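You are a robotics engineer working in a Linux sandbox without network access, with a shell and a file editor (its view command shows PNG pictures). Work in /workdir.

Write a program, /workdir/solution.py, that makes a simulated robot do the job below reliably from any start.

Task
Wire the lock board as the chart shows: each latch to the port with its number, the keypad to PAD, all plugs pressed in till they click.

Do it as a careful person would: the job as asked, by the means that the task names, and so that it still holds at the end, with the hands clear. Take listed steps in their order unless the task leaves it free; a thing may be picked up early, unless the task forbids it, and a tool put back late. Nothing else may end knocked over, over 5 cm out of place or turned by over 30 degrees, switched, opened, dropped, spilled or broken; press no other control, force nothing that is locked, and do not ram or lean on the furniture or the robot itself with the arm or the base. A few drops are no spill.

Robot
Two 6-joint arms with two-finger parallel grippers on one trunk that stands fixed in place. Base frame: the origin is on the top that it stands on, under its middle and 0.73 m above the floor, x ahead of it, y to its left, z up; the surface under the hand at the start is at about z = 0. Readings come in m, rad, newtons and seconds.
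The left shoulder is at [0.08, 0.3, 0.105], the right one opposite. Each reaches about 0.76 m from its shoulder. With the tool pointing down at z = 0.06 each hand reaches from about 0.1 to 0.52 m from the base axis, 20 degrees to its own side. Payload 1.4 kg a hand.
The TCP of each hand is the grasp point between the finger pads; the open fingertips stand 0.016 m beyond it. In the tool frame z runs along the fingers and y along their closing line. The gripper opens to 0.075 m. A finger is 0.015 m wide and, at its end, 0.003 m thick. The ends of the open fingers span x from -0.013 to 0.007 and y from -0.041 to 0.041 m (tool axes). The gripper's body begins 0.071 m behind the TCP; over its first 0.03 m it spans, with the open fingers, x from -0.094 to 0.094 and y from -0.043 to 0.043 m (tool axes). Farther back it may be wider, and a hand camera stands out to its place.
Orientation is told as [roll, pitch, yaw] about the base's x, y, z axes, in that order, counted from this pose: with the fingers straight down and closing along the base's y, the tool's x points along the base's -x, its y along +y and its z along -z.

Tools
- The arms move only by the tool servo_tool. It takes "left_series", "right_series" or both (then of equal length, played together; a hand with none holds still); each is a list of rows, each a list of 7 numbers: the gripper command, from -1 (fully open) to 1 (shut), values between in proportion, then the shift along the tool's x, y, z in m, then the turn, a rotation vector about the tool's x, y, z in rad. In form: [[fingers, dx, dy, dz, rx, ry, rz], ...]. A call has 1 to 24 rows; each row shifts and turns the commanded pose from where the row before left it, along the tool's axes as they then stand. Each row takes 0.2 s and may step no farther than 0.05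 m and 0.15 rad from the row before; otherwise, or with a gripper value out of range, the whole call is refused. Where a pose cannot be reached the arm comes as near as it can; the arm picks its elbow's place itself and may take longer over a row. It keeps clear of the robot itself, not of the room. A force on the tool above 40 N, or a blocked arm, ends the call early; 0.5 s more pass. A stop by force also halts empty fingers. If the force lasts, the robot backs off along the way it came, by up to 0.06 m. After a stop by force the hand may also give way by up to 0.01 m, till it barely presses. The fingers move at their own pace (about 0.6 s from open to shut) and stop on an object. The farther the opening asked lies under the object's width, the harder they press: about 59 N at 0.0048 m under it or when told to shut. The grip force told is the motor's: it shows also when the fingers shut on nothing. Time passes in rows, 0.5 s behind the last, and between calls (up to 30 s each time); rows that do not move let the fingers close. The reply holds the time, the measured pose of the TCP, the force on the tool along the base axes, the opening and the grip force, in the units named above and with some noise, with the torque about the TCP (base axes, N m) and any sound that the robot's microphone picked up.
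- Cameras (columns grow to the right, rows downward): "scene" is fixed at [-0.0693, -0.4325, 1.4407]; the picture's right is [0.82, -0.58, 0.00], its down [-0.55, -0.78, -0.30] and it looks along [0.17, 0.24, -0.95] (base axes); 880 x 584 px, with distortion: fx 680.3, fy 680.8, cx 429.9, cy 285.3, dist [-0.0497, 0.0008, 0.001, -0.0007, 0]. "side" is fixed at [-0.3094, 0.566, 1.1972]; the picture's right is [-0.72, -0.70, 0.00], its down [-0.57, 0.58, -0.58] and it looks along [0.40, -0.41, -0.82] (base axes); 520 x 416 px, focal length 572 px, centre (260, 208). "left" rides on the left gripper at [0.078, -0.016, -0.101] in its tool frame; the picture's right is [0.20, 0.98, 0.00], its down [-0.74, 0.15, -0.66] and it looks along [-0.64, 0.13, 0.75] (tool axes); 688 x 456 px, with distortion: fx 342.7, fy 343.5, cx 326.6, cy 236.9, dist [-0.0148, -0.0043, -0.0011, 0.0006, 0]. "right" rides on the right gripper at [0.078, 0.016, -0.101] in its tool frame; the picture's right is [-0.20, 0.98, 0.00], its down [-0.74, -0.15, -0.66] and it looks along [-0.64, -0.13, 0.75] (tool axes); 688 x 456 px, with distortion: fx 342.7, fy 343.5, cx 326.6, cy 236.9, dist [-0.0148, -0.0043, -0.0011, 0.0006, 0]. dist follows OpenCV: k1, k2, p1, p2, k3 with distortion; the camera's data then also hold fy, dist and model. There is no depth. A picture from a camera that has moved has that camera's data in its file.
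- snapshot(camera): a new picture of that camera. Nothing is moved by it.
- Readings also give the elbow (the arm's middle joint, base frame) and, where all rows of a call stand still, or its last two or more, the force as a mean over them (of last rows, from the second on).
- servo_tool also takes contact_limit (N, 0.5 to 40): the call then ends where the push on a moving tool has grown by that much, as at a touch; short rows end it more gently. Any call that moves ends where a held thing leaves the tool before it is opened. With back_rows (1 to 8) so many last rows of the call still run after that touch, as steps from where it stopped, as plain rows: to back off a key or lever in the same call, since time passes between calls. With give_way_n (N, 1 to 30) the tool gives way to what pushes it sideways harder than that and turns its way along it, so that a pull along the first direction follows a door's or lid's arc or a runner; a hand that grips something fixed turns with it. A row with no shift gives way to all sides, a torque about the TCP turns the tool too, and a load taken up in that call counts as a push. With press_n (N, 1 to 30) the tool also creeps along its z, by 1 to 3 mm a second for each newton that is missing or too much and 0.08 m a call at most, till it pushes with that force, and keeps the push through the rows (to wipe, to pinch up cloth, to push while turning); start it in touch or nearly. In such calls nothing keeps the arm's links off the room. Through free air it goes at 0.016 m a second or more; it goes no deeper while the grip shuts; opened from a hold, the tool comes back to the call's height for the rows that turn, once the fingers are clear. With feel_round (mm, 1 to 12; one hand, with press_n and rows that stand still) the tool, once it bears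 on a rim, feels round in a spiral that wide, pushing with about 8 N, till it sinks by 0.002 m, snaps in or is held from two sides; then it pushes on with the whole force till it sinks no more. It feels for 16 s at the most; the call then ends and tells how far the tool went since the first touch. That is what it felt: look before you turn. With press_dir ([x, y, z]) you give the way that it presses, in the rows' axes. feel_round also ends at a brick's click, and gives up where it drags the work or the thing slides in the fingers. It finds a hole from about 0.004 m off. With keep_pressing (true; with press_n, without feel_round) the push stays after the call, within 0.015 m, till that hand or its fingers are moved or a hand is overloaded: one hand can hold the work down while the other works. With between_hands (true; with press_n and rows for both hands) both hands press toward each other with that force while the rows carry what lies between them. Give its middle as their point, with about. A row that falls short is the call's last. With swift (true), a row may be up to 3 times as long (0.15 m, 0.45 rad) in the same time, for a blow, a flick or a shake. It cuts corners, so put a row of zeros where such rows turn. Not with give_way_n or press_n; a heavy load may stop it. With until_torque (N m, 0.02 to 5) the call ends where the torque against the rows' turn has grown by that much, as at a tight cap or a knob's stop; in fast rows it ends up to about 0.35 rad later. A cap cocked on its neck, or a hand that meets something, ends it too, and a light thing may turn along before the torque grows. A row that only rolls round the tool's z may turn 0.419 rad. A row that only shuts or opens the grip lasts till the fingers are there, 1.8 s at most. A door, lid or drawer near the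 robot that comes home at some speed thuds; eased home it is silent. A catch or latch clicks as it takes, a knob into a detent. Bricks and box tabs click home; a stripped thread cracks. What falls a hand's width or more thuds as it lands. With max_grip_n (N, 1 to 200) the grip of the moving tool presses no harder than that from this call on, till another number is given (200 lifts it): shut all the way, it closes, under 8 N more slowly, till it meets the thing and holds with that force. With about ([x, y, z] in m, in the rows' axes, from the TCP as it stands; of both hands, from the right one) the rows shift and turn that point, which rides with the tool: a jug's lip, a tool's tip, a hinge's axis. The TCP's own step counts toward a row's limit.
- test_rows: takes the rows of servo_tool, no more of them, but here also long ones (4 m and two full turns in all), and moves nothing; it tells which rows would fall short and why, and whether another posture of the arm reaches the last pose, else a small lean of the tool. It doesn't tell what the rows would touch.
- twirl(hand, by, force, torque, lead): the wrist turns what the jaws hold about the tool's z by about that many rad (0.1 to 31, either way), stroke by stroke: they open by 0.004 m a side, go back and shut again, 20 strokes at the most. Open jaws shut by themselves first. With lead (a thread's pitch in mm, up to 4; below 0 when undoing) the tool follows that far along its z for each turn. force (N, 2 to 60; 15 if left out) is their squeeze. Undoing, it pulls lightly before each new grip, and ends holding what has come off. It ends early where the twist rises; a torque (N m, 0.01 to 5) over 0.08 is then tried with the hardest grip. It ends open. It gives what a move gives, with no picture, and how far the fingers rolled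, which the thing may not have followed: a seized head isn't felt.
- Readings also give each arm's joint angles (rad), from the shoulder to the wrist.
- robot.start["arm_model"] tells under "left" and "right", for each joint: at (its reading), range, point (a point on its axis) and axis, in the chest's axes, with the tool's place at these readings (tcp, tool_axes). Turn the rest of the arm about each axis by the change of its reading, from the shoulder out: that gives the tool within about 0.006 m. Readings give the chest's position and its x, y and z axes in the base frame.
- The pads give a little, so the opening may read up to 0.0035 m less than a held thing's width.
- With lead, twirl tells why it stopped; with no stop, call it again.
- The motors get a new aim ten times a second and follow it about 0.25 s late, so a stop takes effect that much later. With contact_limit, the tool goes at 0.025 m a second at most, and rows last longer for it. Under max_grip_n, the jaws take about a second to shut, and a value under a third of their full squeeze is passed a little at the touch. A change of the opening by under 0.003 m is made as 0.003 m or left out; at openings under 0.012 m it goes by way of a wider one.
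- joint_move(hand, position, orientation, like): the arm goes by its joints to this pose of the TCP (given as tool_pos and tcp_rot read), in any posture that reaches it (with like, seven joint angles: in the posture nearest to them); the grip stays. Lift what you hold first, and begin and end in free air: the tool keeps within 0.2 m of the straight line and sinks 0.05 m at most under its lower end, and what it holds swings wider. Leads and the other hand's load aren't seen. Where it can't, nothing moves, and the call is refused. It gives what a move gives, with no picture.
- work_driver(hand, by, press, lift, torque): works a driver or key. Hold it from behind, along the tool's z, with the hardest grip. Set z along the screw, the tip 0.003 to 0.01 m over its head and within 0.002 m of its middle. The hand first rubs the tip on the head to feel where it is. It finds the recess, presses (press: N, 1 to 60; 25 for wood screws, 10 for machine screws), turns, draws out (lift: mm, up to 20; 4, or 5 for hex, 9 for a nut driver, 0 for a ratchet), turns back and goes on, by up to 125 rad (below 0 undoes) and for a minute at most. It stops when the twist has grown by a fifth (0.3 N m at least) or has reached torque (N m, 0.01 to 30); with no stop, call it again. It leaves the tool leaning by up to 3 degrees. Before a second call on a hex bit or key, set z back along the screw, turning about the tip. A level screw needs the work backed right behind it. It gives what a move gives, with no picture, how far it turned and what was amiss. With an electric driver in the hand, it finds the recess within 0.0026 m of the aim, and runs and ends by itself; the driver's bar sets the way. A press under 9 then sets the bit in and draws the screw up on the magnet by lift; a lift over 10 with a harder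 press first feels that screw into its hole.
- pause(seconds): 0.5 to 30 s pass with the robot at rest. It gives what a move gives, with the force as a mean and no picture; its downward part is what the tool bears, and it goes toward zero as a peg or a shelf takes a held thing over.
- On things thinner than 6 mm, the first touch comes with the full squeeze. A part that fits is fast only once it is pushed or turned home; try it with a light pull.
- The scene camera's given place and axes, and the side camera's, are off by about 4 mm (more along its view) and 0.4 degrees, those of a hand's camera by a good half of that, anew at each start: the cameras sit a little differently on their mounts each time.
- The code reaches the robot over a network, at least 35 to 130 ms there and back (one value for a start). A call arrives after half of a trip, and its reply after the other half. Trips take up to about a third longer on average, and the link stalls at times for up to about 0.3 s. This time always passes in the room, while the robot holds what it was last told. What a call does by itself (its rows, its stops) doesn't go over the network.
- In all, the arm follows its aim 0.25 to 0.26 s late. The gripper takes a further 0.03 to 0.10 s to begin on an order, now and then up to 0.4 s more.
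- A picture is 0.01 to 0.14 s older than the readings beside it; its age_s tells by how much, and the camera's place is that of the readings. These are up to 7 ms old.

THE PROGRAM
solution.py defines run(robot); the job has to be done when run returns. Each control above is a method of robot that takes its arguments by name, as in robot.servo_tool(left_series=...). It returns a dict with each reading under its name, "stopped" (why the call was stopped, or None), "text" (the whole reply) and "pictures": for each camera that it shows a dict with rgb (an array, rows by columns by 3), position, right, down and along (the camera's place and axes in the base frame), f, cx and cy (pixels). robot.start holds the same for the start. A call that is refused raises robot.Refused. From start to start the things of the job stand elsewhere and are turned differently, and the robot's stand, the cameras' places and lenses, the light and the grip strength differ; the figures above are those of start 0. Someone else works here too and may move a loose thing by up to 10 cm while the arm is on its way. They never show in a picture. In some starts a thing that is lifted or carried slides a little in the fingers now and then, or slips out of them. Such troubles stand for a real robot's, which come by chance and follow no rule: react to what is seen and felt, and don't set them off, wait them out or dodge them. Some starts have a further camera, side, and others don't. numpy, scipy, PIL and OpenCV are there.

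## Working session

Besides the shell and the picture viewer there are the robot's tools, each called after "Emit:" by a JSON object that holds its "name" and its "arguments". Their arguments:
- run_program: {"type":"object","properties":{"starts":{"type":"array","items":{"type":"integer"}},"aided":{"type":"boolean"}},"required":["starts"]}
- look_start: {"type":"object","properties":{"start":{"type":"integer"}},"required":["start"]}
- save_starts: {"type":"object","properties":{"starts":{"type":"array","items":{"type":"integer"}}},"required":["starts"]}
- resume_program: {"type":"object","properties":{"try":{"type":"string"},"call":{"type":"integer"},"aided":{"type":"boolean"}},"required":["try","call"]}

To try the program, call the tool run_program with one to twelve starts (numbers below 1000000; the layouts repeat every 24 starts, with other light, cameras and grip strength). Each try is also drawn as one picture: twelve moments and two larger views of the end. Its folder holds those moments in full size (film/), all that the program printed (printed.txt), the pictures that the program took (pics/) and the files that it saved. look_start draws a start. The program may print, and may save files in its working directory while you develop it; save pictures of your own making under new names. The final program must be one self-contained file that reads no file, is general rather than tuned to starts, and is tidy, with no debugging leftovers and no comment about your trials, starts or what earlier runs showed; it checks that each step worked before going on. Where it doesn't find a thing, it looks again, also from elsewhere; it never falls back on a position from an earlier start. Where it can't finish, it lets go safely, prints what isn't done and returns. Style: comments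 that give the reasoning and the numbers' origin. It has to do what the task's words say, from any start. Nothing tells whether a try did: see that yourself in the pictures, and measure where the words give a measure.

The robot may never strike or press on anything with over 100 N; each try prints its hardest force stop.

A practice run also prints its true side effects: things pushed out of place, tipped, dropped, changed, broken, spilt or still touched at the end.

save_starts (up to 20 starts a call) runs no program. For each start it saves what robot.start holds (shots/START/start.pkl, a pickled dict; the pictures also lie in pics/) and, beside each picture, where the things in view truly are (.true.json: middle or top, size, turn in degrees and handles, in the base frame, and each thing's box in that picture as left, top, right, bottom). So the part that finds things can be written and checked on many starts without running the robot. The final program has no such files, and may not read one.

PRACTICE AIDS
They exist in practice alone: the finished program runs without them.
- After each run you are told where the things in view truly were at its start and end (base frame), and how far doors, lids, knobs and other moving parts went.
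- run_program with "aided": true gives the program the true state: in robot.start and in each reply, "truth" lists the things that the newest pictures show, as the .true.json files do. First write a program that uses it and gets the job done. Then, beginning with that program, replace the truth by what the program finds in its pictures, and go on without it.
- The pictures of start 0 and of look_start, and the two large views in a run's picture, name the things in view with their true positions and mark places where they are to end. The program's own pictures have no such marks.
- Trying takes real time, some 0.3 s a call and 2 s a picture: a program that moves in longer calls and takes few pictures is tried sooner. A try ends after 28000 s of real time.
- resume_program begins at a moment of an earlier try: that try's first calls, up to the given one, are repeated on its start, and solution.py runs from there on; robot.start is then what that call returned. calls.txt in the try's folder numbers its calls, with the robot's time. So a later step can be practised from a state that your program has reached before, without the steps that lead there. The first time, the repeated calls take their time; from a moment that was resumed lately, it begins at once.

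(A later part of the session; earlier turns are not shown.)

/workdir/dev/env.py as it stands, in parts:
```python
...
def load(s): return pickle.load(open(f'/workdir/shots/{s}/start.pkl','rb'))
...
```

View /workdir/dev/o_a.png

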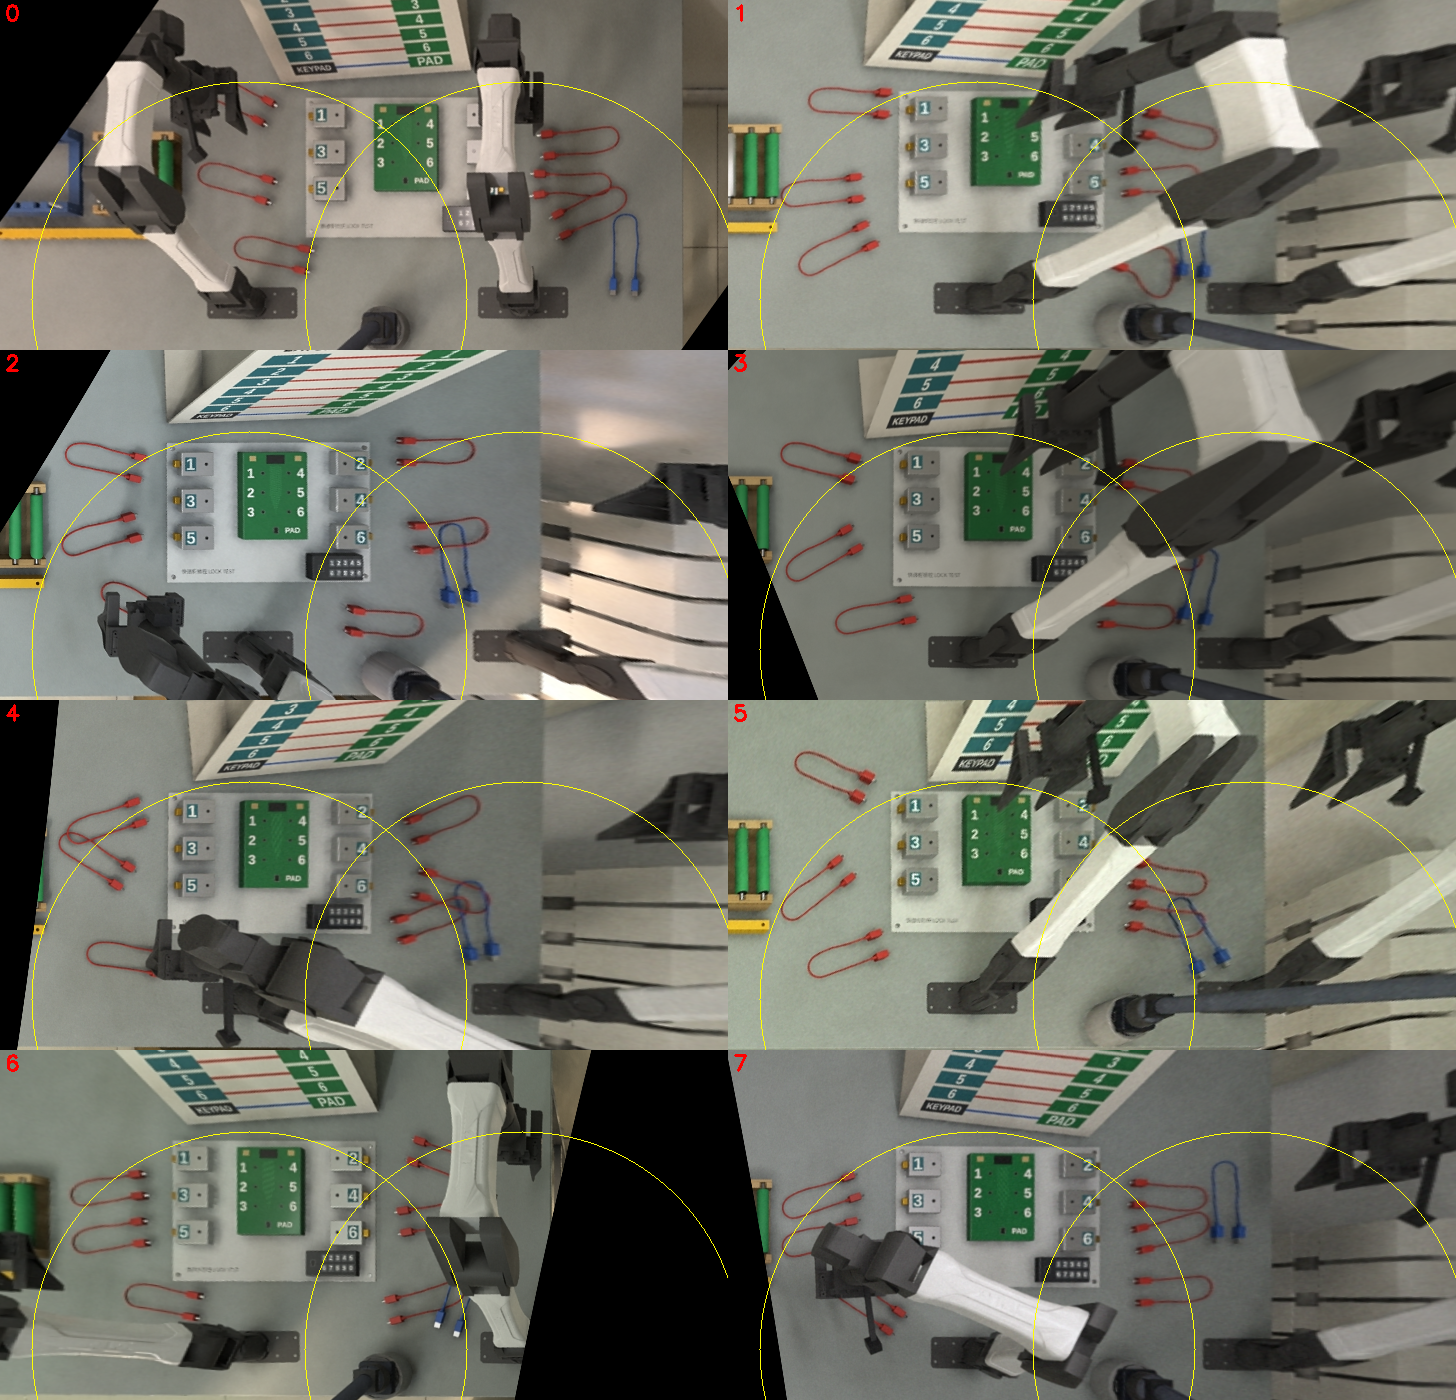

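```bash
cd /workdir; cat dev/o1.py; cat dev/x9.py; cat dev/x6.py; cat shots/1/pics/000_scene.true.json | head -60
```

```text
from env import *
import os
# ortho views of all layouts
def ortho(s,res=2.2):
    st=load(s); v=View(st['pictures']['scene'])
    X,Y=np.mgrid[0.72:-0.05:-res/1000,0.85:-0.75:-res/1000]
    im=v.sample(v.rgb,np.dstack([X,Y,X*0+0.005]))[:,:,::-1].copy()
    for y in (0.3,-0.3):
        c=(int((0.85-y)*1000/res),int((0.72-0.06)*1000/res))
        cv2.circle(im,c,int(480/res),(0,255,255),1)
    cv2.putText(im,str(s),(5,20),0,.7,(0,0,255),2)
    return im
a=int(sys.argv[1])
grid([ortho(s) for s in range(a,a+8)],2)
def run(robot):
    t00 = time.time()
    plate, sc = search_plate([View(robot.start["pictures"]["scene"])], (0.4, 0.1), (0.1, 0.25), Rd([-2, 0, 2]))
    print(plate.origin, plate.yaw, sc)
    arms = {h: Arm(robot, h) for h in SIDE}
    log = []
    rng = np.random.default_rng(1)
    for h, arm in arms.items():
        s = SIDE[h]
        v = View(robot.start["pictures"][h])
        m = measure_mount(v, camera_mount(h), arm.opening)
        if m is not None: arm.mount = arm.mount[0], m
        def go(qs):
            q0 = arm.q.copy()
            r = arm.send([forward(h, q)[:2] for q in qs])
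            log.append((h, q0, inverse(h, *arm.command), arm.q.copy(), arm.force.copy(), np.array(r[h + "_wrist_torque"]), r["time_s"]))
        for k in range(5):
            while True:
                p = np.array([rng.uniform(0.25, 0.44), s * rng.uniform(0.1, 0.35), 0.1])
                R = tool_axes(Rd(180 + rng.uniform(-90, 90)), Rd(rng.uniform(-25, 5)))
                if joint_margin(inverse(h, p, R)) > 0.1: break
            arm.move((p, R))
            lead = arm.lead.copy()
            for dz in (0.012, 0.024, 0.036, 0.040, 0.044):
                q = inverse(h, p - [0, 0, dz], R)
                lead = np.where(np.abs(q - arm.q) > 0.003, np.sign(q - arm.q) * FRICTION, lead)
                go([(q + arm.q) / 2 + lead, q + lead] if dz < 0.038 else [q + lead])
            for dz in (0.030, 0.016):
                q = inverse(h, p - [0, 0, dz], R)
                lead = np.where(np.abs(q - arm.q) > 0.003, np.sign(q - arm.q) * FRICTION, lead)
                go([q + lead])
            arm.lead = lead
        arm.move((np.array([0.25, 0.33 * s, 0.14]), tool_axes(np.pi, 0)))
    pickle.dump(log, open("log.pkl", "wb"))
    v = View(robot.snapshot(camera="scene")["pictures"]["scene"]); keep(v, "scene")
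    found = lying_plugs(v, "blue")
    m = v.colour("blue")[1] > 0.35
    rr, cc = np.nonzero(m); rays = v.rays(np.c_[cc, rr]); P = v.t + rays * ((0.004 - v.t[2]) / rays[:, 2:])
    L = plate.local(P); P = P[(L[:, 1] < -300) & (L[:, 1] > -650) & (abs(L[:, 0]) < 400)]
    c = np.median(P, 0) - [0.05, 0, 0]; print("blue", c, found)
    arm = arms["right"]
    f0 = np.arctan2(-0.3 - c[1], 0.06 - c[0])
    arm.move((c + [0, 0, 0.09], tool_axes(f0, 0.3)))
    v = arm.look(); keep(v, "blue"); found = lying_plugs(v, "blue"); print(found)
    if found:
        x, y, yaw, _ = max(found, key=lambda f: f[3])
        for df, t, z in ((0, 25, .03), (0, 25, 0.008), (50, 0, 0.02), (-50, 0, 0.02), (90, -15, .02), (-90, -15, 0.02), (130, -15, .02), (-130, -15, .02)):
            R = tool_axes(yaw + Rd(df), Rd(t)); p = np.array([x, y, 0.015 + z + (0.015 if df else 0)]) + (0.015 * heading(yaw + Rd(df)) if df else 0)
            q = arm.joints_for(p, R)
            if joint_margin(q) < 0.05: continue
            if joint_margin(arm.joints_for(p + [0, 0, 0.03], R)) < 0.02: continue
            arm.through([arm.joints_for(arm.pose[0] + [0, 0, 0.03], arm.pose[1])])
            arm.through([arm.q + (arm.joints_for(p + [0, 0, 0.03], R) - arm.q) * k / 8 for k in range(1, 9)] + [q])
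            keep(arm.look(), "blue")
    print("wall", time.time() - t00, arm.reply["time_s"])
def run(robot):
    st = pickle.load(open("/workdir/runs/014_start20/s5.pkl", "rb"))
    arm = load_arm(robot, st["arm"]); plate = Plate(*st["plate"][0][:2], st["plate"][1])
    arm.error[10] -= 0.002
    arm.read(robot.pause(seconds=0.5)); arm.open_to(0.026)
    arm.command = forward("left", arm.q)[:2]
    arm.jump(arm.q)
    hole = plate.point(*LATCH[3])
    p, Rt = arm.pose
    f = heading(facing_of(Rt))
    arm.move((p + 0.03 * f + [0, 0, 0.005], Rt), (p + 0.06 * f + [0, 0, 0.04], Rt))
    arm.open_to(0.075)
    for (x, y, z, fa, t) in [(-50, 90, 70, -120, 0), (-30, 110, 120, -120, 20), (-110, 130, 110, -150, 15), (-140, 200, 100, -190, 0), (-110, 130, 110, -150, 15), (50, 110, 100, -100, 15)]:
        arm.move((plate.point(x, y, z), tool_axes(Rd(fa), Rd(t))))
        v = arm.look(); print("marks", arm.sight_plate(v, plate))
        r = robot.snapshot(camera="left")
        tr = truth_near(r, hole, "plug", r=0.15)
        keep(v, "B", dict(truth=r["truth"], error=arm.error.copy()))
        print(tr, [(t["top_z"], t["corners"]) for t in r["truth"] if "lead" in t["name"] and t["top_z"] > 0.03])
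    robot.snapshot(camera="side"); robot.snapshot(camera="scene")
    save_state("s6", arm=arm, plate=(plate.origin, plate.yaw))
    log = []
    rng = np.random.default_rng(0)
    send = arm.send
    def logged(poses, **o):
        q0 = arm.q.copy(); r = send(poses, **o); log.append((q0, inverse("left", *arm.command), arm.q.copy())); return r
    arm.send = logged
    for k in range(12):
        p = plate.point(rng.uniform(-60, 0), rng.uniform(10, 60), 45); R = tool_axes(Rd(rng.uniform(-170, -120)), Rd(-15))
        tip = np.array([0.001, 0, 0.037])
        arm.move((p + [0, 0, 0.01], R)); arm.move((p, R))
        n = len(log)
        e0 = (arm.pose[0] + arm.pose[1] @ tip - p - R @ tip) * 1000
        ok = arm.settle(p, R, point=tip, tolerance=0.0005, tries=6)
        print(ok, len(log) - n, e0, (arm.pose[0] + arm.pose[1] @ tip - p - R @ tip) * 1000)
    pickle.dump(log, open("log.pkl", "wb"))
{"time_s": 0.0, "things": [{"name": "red lead", "centre": [0.154, 0.64, 0.003], "corners": [[0.165, 0.564, 0.007], [0.208, 0.586, 0.007], [0.141, 0.696, 0.002], [0.112, 0.683, 0.002]], "top_z": 0.007, "box": [416, 413, 455, 471]}, {"name": "red plug", "centre": [0.174, 0.545, 0.007], "size": [0.015, 0.014, 0.045], "yaw": 26.0, "tilt": 90, "foot_top_z": [0.0, 0.014], "box": [433, 397, 443, 414]}, {"name": "red plug", "centre": [0.217, 0.567, 0.007], "size": [0.015, 0.014, 0.045], "yaw": 26.0, "tilt": 90, "foot_top_z": [0.0, 0.014], "box": [410, 401, 420, 417]}, {"name": "red lead", "centre": [0.118, -0.085, 0.003], "corners": [[0.148, -0.122, 0.002], [0.165, -0.036, 0.007], [0.121, -0.018, 0.007], [0.064, -0.103, 0.002]], "top_z": 0.007, "box": [494, 227, 536, 250]}, {"name": "red plug", "centre": [0.173, -0.017, 0.007], "size": [0.015, 0.014, 0.045], "yaw": 157.0, "tilt": 90, "foot_top_z":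 [0.0, 0.014]}, {"name": "red plug", "centre": [0.129, 0.002, 0.007], "size": [0.015, 0.014, 0.045], "yaw": 157.0, "tilt": 90, "foot_top_z": [0.0, 0.014], "box": [502, 249, 510, 258]}, {"name": "red lead", "centre": [0.292, 0.674, 0.003], "corners": [[0.274, 0.599, 0.007], [0.322, 0.603, 0.007], [0.3, 0.731, 0.002], [0.268, 0.729, 0.002]], "top_z": 0.007, "box": [348, 412, 385, 471]}, {"name": "red plug", "centre": [0.276, 0.578, 0.007], "size": [0.015, 0.014, 0.045], "yaw": 5.0, "tilt": 90, "foot_top_z": [0.0, 0.014], "box": [382, 400, 391, 417]}, {"name": "red plug", "centre": [0.324, 0.582, 0.007], "size": [0.015, 0.014, 0.045], "yaw": 5.0, "tilt": 90, "foot_top_z": [0.0, 0.014], "box": [359, 396, 368, 413]}, {"name": "red lead", "centre": [0.322, -0.115, 0.003], "corners": [[0.313, -0.172, 0.002], [0.345, -0.17, 0.002], [0.34, -0.04, 0.007], [0.292, -0.044, 0.007]], "top_z": 0.007, "box": [430, 207, 452, 234]}, {"name": "red plug", "centre": [0.338, -0.019, 0.007], "size": [0.015, 0.014, 0.045], "yaw": -175.0, "tilt": 90, "foot_top_z": [0.0, 0.014], "box": [425, 232, 432, 243]}, {"name": "red plug", "centre": [0.29, -0.023, 0.007], "size": [0.015, 0.014, 0.045], "yaw": -175.0, "tilt": 90, "foot_top_z": [0.0, 0.014], "box": [443, 234, 450, 245]}, {"name": "red lead", "centre": [0.494, 0.614, 0.003], "corners": [[0.511, 0.539, 0.007], [0.512, 0.669, 0.002], [0.48, 0.672, 0.002], [0.463, 0.544, 0.007]], "top_z": 0.007, "box": [261, 373, 308, 427]}, {"name": "red plug", "centre": [0.461, 0.522, 0.007], "size": [0.015, 0.014, 0.045], "yaw": -5.0, "tilt": 90, "foot_top_z": [0.0, 0.014], "box": [305, 365, 317, 380]}, {"name": "red plug", "centre": [0.509, 0.518, 0.007], "size": [0.015, 0.014, 0.045], "yaw": -5.0, "tilt": 90, "foot_top_z": [0.0, 0.014], "box": [286, 360, 297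, 374]}, {"name": "red lead", "centre": [0.419, -0.153, 0.003], "corners": [[0.424, -0.213, 0.002], [0.458, -0.088, 0.007], [0.411, -0.077, 0.007], [0.393, -0.205, 0.002]], "top_z": 0.007, "box": [393, 195, 427, 221]}]}
```

```bash
cd /workdir; cat dev/x4.py dev/x5.py; cat runs/014_start20/printed.txt | cut -c1-260 | head -70
```

```text
def run(robot):
    st = pickle.load(open("/workdir/runs/011_start20/s3.pkl", "rb"))
    arm = load_arm(robot, st["arm"]); plate = Plate(*st["plate"][0][:2], st["plate"][1])
    arm.read(robot.pause(seconds=0.5))
    r = robot.snapshot(camera="left")
    print(r["truth"] if len(str(r["truth"])) < 300 else truth_near(r, arm.pose[0], r=0.1)); tell(arm, "start"); print(arm.error)
    g = np.array([-0.0018, 0.0138, Rd(10), 0])
    Rp, c = held_pose(g)
    tip = c + Rp[:, 2] * 0.021
    R = tool_axes(Rd(-90), -g[2])
    hole = plate.point(*LATCH[3])
    for up in (0.02, 0.005):
        arm.move((hole + [0, 0, up] - R @ tip, R))
        v = arm.look(); print("marks", arm.sight_plate(v, plate)); keep(v, "over")
        print(arm.settle(hole + [0, 0, up] - R @ tip, R, point=tip))
        v = arm.look(); print("marks", arm.sight_plate(v, plate)); keep(v, "over")
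        tell(arm, "over")
        p, Rt = arm.pose
        print("  my centre", (p + Rt @ c - arm.error[8:11]) * 1000, "tip off", (p + Rt @ tip - hole) * 1000)
        print(truth_near(robot.snapshot(camera="left"), p, r=0.15))
    save_state("s4", arm=arm, plate=(plate.origin, plate.yaw), g=g)
    d = (arm.pose[1].T @ -UP).tolist()
    for f in (4, 10, 16, 24):
        arm.wait(6, press_n=f, press_dir=d, keep_pressing=True); tell(arm, f"press {f}")
        p, Rt = arm.pose
        print("tip off", (p + Rt @ tip - hole) * 1000)
        print([l for l in arm.reply["text"].splitlines() if not l.startswith(("right", "chest", "left_"))])
        print(truth_near(robot.snapshot(camera="left"), p))
def run(robot):
    st = pickle.load(open("/workdir/runs/012_start20/s4.pkl", "rb"))
    arm = load_arm(robot, st["arm"]); plate = Plate(*st["plate"][0][:2], st["plate"][1])
    g = np.array([-0.0047, 0.0172, Rd(16), 0])
    Rp, c = held_pose(g)
    tip = c + Rp[:, 2] * 0.021
    R = tool_axes(Rd(-112), -g[2])
    hole = plate.point(*LATCH[3])
    def rep(name):
        tell(arm, name)
        p, Rt = arm.pose
        print("   tip off", (p + Rt @ tip - hole) * 1000, truth_near(robot.snapshot(camera="left"), p + Rt @ c + [0.013, 0, 0], r=0.02))
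    arm.move((hole + [0, 0, 0.006] - R @ tip, R))
    arm.move((hole + [0, 0, 0.003] - R @ tip, R))
    v = arm.look(); print("marks", arm.sight_plate(v, plate)); keep(v, "over")
    print(arm.settle(hole + [0, 0, 0.001] - R @ tip, R, point=tip))
    rep("over")
    d = (arm.pose[1].T @ -UP).tolist()
    for f in (4, 8, 12, 16, 20):
        arm.wait(6, press_n=f, press_dir=d, keep_pressing=True); rep(f"press {f}")
    arm.wait(1); rep("still")
    arm.jump(arm.q); rep("jumped")
    arm.open_to(0.026); arm.wait(3); rep("open")
    p, Rt = arm.pose
    arm.move((p + [0, 0, 0.02], Rt), (p + [0, -0.04, 0.05], Rt), (p + [0, -0.06, 0.08], Rt))
    arm.open_to(0.075)
    arm.move((plate.point(-18, 150, 100), tool_axes(Rd(-120), Rd(0))))
    v = arm.look(); print("marks", arm.sight_plate(v, plate)); keep(v, "after")
    print(truth_near(robot.snapshot(camera="left"), hole, "red", r=0.15))
    arm.move((plate.point(-18, 170, 100), tool_axes(Rd(-200), Rd(0))))
    v = arm.look(); print("marks", arm.sight_plate(v, plate)); keep(v, "after")
    print(truth_near(robot.snapshot(camera="left"), hole, "red", r=0.15))
    save_state("s5", arm=arm, plate=(plate.origin, plate.yaw), g=g)
marks 5
True
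[over] t=64.5 p=[372.2871  94.9972  56.5949] facing=-112.6 z=[ 0.1047  0.253  -0.9618] F=[ 4.3 -1.6  1.7] open=0.0139 grip=53.2 stop=None
   tip off [-0.3724  0.391   0.3393] [{'name': 'red plug', 'centre': [0.39, 0.105, 0.04], 'yaw': -23.0, 'tilt': 0, 'foot_top_z': [0.018, 0.063]}]
[press 4] t=66.4 p=[371.9963  94.8997  54.2179] facing=-112.7 z=[ 0.1075  0.2519 -0.9618] F=[ 4.1 -2.6  4.7] open=0.0139 grip=53.0 stop=None
   tip off [-0.5566  0.2499 -2.0374] [{'name': 'red plug', 'centre': [0.39, 0.105, 0.038], 'yaw': -23.0, 'tilt': 0, 'foot_top_z': [0.016, 0.06]}]
[press 8] t=68.3 p=[371.7103  95.0031  52.657 ] facing=-112.7 z=[ 0.1154  0.2485 -0.9617] F=[ 4.1 -2.5  6.8] open=0.0139 grip=52.8 stop=None
   tip off [-0.5452  0.2276 -3.5965] [{'name': 'red plug', 'centre': [0.39, 0.105, 0.037], 'yaw': -23.0, 'tilt': 1, 'foot_top_z': [0.015, 0.059]}]
[press 12] t=70.2 p=[371.324   95.1077  51.2984] facing=-112.7 z=[ 0.1243  0.2448 -0.9616] F=[ 0.9 -0.3 10.6] open=0.0139 grip=53.4 stop=None
   tip off [-0.5994  0.1918 -4.9496] [{'name': 'red plug', 'centre': [0.39, 0.105, 0.036], 'yaw': -23.0, 'tilt': 1, 'foot_top_z': [0.014, 0.058]}]
[press 16] t=72.1 p=[371.0336  95.4143  50.2304] facing=-112.6 z=[ 0.1309  0.2399 -0.9619] F=[ 0.5 -0.2 13.3] open=0.0139 grip=53.0 stop=None
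   tip off [-0.6368  0.3151 -6.028 ] [{'name': 'red plug', 'centre': [0.389, 0.105, 0.035], 'yaw': -23.0, 'tilt': 2, 'foot_top_z': [0.013, 0.058]}]
[press 20] t=74.0 p=[371.043   95.3152  45.8723] facing=-112.8 z=[ 0.1359  0.2379 -0.9617] F=[ 1.7 -0.5 19.2] open=0.0139 grip=53.3 stop=None
     EXTRA heard snap
   tip off [ -0.4437   0.1396 -10.3796] [{'name': 'red plug', 'centre': [0.389, 0.105, 0.031], 'yaw': -23.0, 'tilt': 2, 'foot_top_z': [0.009, 0.054]}]
[still] t=75.0 p=[371.0444  95.3153  45.879 ] facing=-112.8 z=[ 0.1377  0.2371 -0.9617] F=[ 0.8 -1.4 18.9] open=0.0139 grip=52.4 stop=None
   tip off [ -0.3731   0.11   -10.3704] [{'name': 'red plug', 'centre': [0.389, 0.105, 0.031], 'yaw': -23.0, 'tilt': 2, 'foot_top_z': [0.009, 0.054]}]
[jumped] t=75.9 p=[370.8609  96.2121  47.4693] facing=-112.8 z=[ 0.1359  0.2379 -0.9617] F=[-0.3 -0.3  0.6] open=0.0139 grip=52.7 stop=None
   tip off [-0.6239  1.0384 -8.782 ] [{'name': 'red plug', 'centre': [0.389, 0.105, 0.032], 'yaw': -23.0, 'tilt': 2, 'foot_top_z': [0.009, 0.054]}]
[open] t=77.2 p=[371.0609  95.9099  47.2769] facing=-112.8 z=[ 0.1378  0.2371 -0.9617] F=[ 0.8 -0.2  0.9] open=0.0258 grip=0.0 stop=None
   tip off [-0.3551  0.7063 -8.972 ] [{'name': 'red plug', 'centre': [0.389, 0.105, 0.032], 'yaw': -23.0, 'tilt': 2, 'foot_top_z': [0.009, 0.054]}]
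marks 5
[{'name': 'red lead', 'centre': [0.335, 0.154, 0.092]}, {'name': 'red plug', 'centre': [0.367, 0.189, 0.013], 'yaw': 21.0, 'tilt': 61, 'foot_top_z': [-0.005, 0.03]}, {'name': 'red plug', 'centre': [0.389, 0.105, 0.032], 'yaw': -23.0, 'tilt': 2, 'foot_top_z': [
marks 13
[{'name': 'red lead', 'centre': [0.399, 0.162, 0.104]}, {'name': 'red plug', 'centre': [0.382, 0.185, 0.019], 'yaw': -2.0, 'tilt': 32, 'foot_top_z': [-0.004, 0.043]}, {'name': 'red plug', 'centre': [0.389, 0.105, 0.032], 'yaw': -23.0, 'tilt': 2, 'foot_top_z': 
```

```bash
cd /workdir; cat dev/x2.py dev/x3.py | head -120; python3 - <<'E'
import pickle
d=pickle.load(open('/workdir/shots/1/start.pkl','rb'))
print(d.keys()); print(d['text'][:1500])
E
```

```text
def run(robot):
    st = pickle.load(open("/workdir/runs/008_start20/s1.pkl", "rb"))
    arm = load_arm(robot, st["arm"]); plate = Plate(*st["plate"][0][:2], st["plate"][1])
    x, y, yaw, _ = min(st["found"], key=lambda f: norm(f[:2] - (0.464, 0.27)))
    def grasp(x, y, yaw, up):
        R = tool_axes(yaw, Rd(25))
        tip = np.array([x, y, 0.0025 + up]) - 0.003 * heading(yaw)
        return tip - R[:, 2] * 0.0142, R
    arm.move(grasp(x, y, yaw, 0.02))
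    v = arm.look(); keep(v, "plug")
    found = lying_plugs(v, "red")
    for f in found: print("  plug", f[:2] * 1000, D(f[2]), f[3])
    x, y, yaw, _ = min(found, key=lambda f: norm(f[:2] - (x, y)))
    arm.move(grasp(x, y, yaw, 0.006))
    print(arm.settle(*grasp(x, y, yaw, 0.004)))
    tell(arm, "near"); print(grasp(x, y, yaw, 0.004)[0])
    for up in (0.002, 0.0, -0.002, -0.004):
        arm.move(grasp(x, y, yaw, up)); tell(arm, f"up {up}"); print(grasp(x, y, yaw, up)[0])
    arm.move(grasp(x, y, yaw, 0.0))
    v = arm.look(); keep(v, "before")
    p, R = arm.pose
    c = R.T @ (np.array([x, y, 0.007]) - p)
    guess = np.array([c[0], c[2], Rd(65)])
    print("expected", guess)
    fit_held(arm, v, "red", guess)
    arm.grip = 1.0
    arm.wait(1); tell(arm, "shut")
    v = arm.look(); keep(v, "shut"); g = fit_held(arm, v, "red", guess)
    arm.move(grasp(x, y, yaw, 0.05)); tell(arm, "lifted")
    v = arm.look(); keep(v, "lifted"); g = fit_held(arm, v, "red", g)
    # to the wall of latch 3
    R = tool_axes(Rd(-90), Rd(-10))
    tip = held_pose(g)[1] + held_pose(g)[0][:, 2] * SHAPE["red"].tip
    arm.move((plate.point(-18 + 18, 215, 25) - R @ tip, R))
    v = arm.look(); print("marks", arm.sight_plate(v, plate)); keep(v, "wall"); g = fit_held(arm, v, "red", g)
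    tell(arm, "at wall")
    save_state("s2", arm=arm, plate=(plate.origin, plate.yaw), g=g)
def run(robot):
    st = pickle.load(open("/workdir/runs/009_start20/s2.pkl", "rb"))
    arm = load_arm(robot, st["arm"]); plate = Plate(*st["plate"][0][:2], st["plate"][1])
    other = Arm(robot, "right")
    g = np.array([0.0023, 0.0127, Rd(65), 0])
    R = tool_axes(Rd(-90), Rd(-10))
    pivot = np.array([-0.001, 0, 0.0105])
    tip0 = held_pose(g)[1] + held_pose(g)[0][:, 2] * SHAPE["red"].tip
    def tool_for(angle, point):
        tip = pivot + rot_y(angle - g[2]) @ (tip0 - pivot)
        return point - R @ tip, R
    arm.move(tool_for(g[2], plate.point(0, 210, -6)))
    arm.settle(*tool_for(g[2], plate.point(0, 210, -6)), tolerance=0.0012)
    v = arm.look(); print("marks", arm.sight_plate(v, plate)); keep(v, "wall"); fit_held(arm, v, "red", g)
    arm.wait(3, max_grip_n=1.5); tell(arm, "light")
    extra = np.zeros(7)
    for a in (65, 55, 45, 35, 25, 15, 15, 15):
        aim = tool_for(Rd(a), plate.point(0, 202 + 2, -6))
        q = arm.joints_for(*aim)
        arm.through([q + extra]); tell(arm, f"a {a}"); print("   aim", aim[0] * 1000)
        extra += 0.7 * (q - arm.q)
        v = arm.look(); print("marks", arm.sight_plate(v, plate)); keep(v, "pivot"); h = fit_held(arm, v, "red", [*(pivot + rot_y(Rd(a) - g[2]) @ (held_pose(g)[1] - pivot))[[0, 2]], Rd(a)])
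    arm.wait(2, max_grip_n=200); tell(arm, "firm")
    p, R = arm.pose
    arm.move((p + [0, 0.004, 0.0], R), (p + [0, 0.004, 0.02], R))
    v = arm.look(); print("marks", arm.sight_plate(v, plate)); keep(v, "pivot"); h = fit_held(arm, v, "red", h)
    Ro = tool_axes(Rd(-150), Rd(-20))
    other.jump(inverse("right", np.array([0.27, 0.08, 0.07]), Ro))
    other.look()
    save_state("s3", arm=arm, other=other, plate=(plate.origin, plate.yaw), g=h)
dict_keys(['stopped', 'text', 'time_s', 'left_tool_pos', 'left_tcp_rot', 'left_ft_force', 'left_wrist_torque', 'left_grip_width', 'left_grasp_force', 'left_joint angles', 'left_elbow', 'right_tool_pos', 'right_tcp_rot', 'right_ft_force', 'right_wrist_torque', 'right_grip_width', 'right_grasp_force', 'right_joint angles', 'right_elbow', 'chest position', 'chest axes', 'pictures', 'arm_model'])
time_s: 0.0
left_tool_pos: [0.3949, 0.2951, 0.1179]
left_tcp_rot: [-0.01, 0.021, 0.003]
left_ft_force: [0.4, -0.6, -0.2]
left_wrist_torque: [-0.02, -0.03, 0.01]
left_grip_width: 0.075
left_grasp_force: 0.0
left_joint angles: [0.009, 0.438, 0.0, 1.321, 1.403, 1.56, 0.012]
left_elbow: [0.192, 0.299, 0.3442]
right_tool_pos: [0.397, -0.2947, 0.1227]
right_tcp_rot: [0.01, 0.024, -0.012]
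right_ft_force: [0.9, 0.3, 0.2]
right_wrist_torque: [-0.01, 0.02, -0.01]
right_grip_width: 0.075
right_grasp_force: 0.1
right_joint angles: [0.009, 0.452, 0.0, 1.281, 1.433, 1.56, 0.019]
right_elbow: [0.1949, -0.2991, 0.342]
chest position: [-0.0001, -0.0001, 0.1049]
chest axes: [[1.0, 0.0, 0.0], [0.0, 1.0, 0.0], [0.0, 0.0, 1.0]]
```

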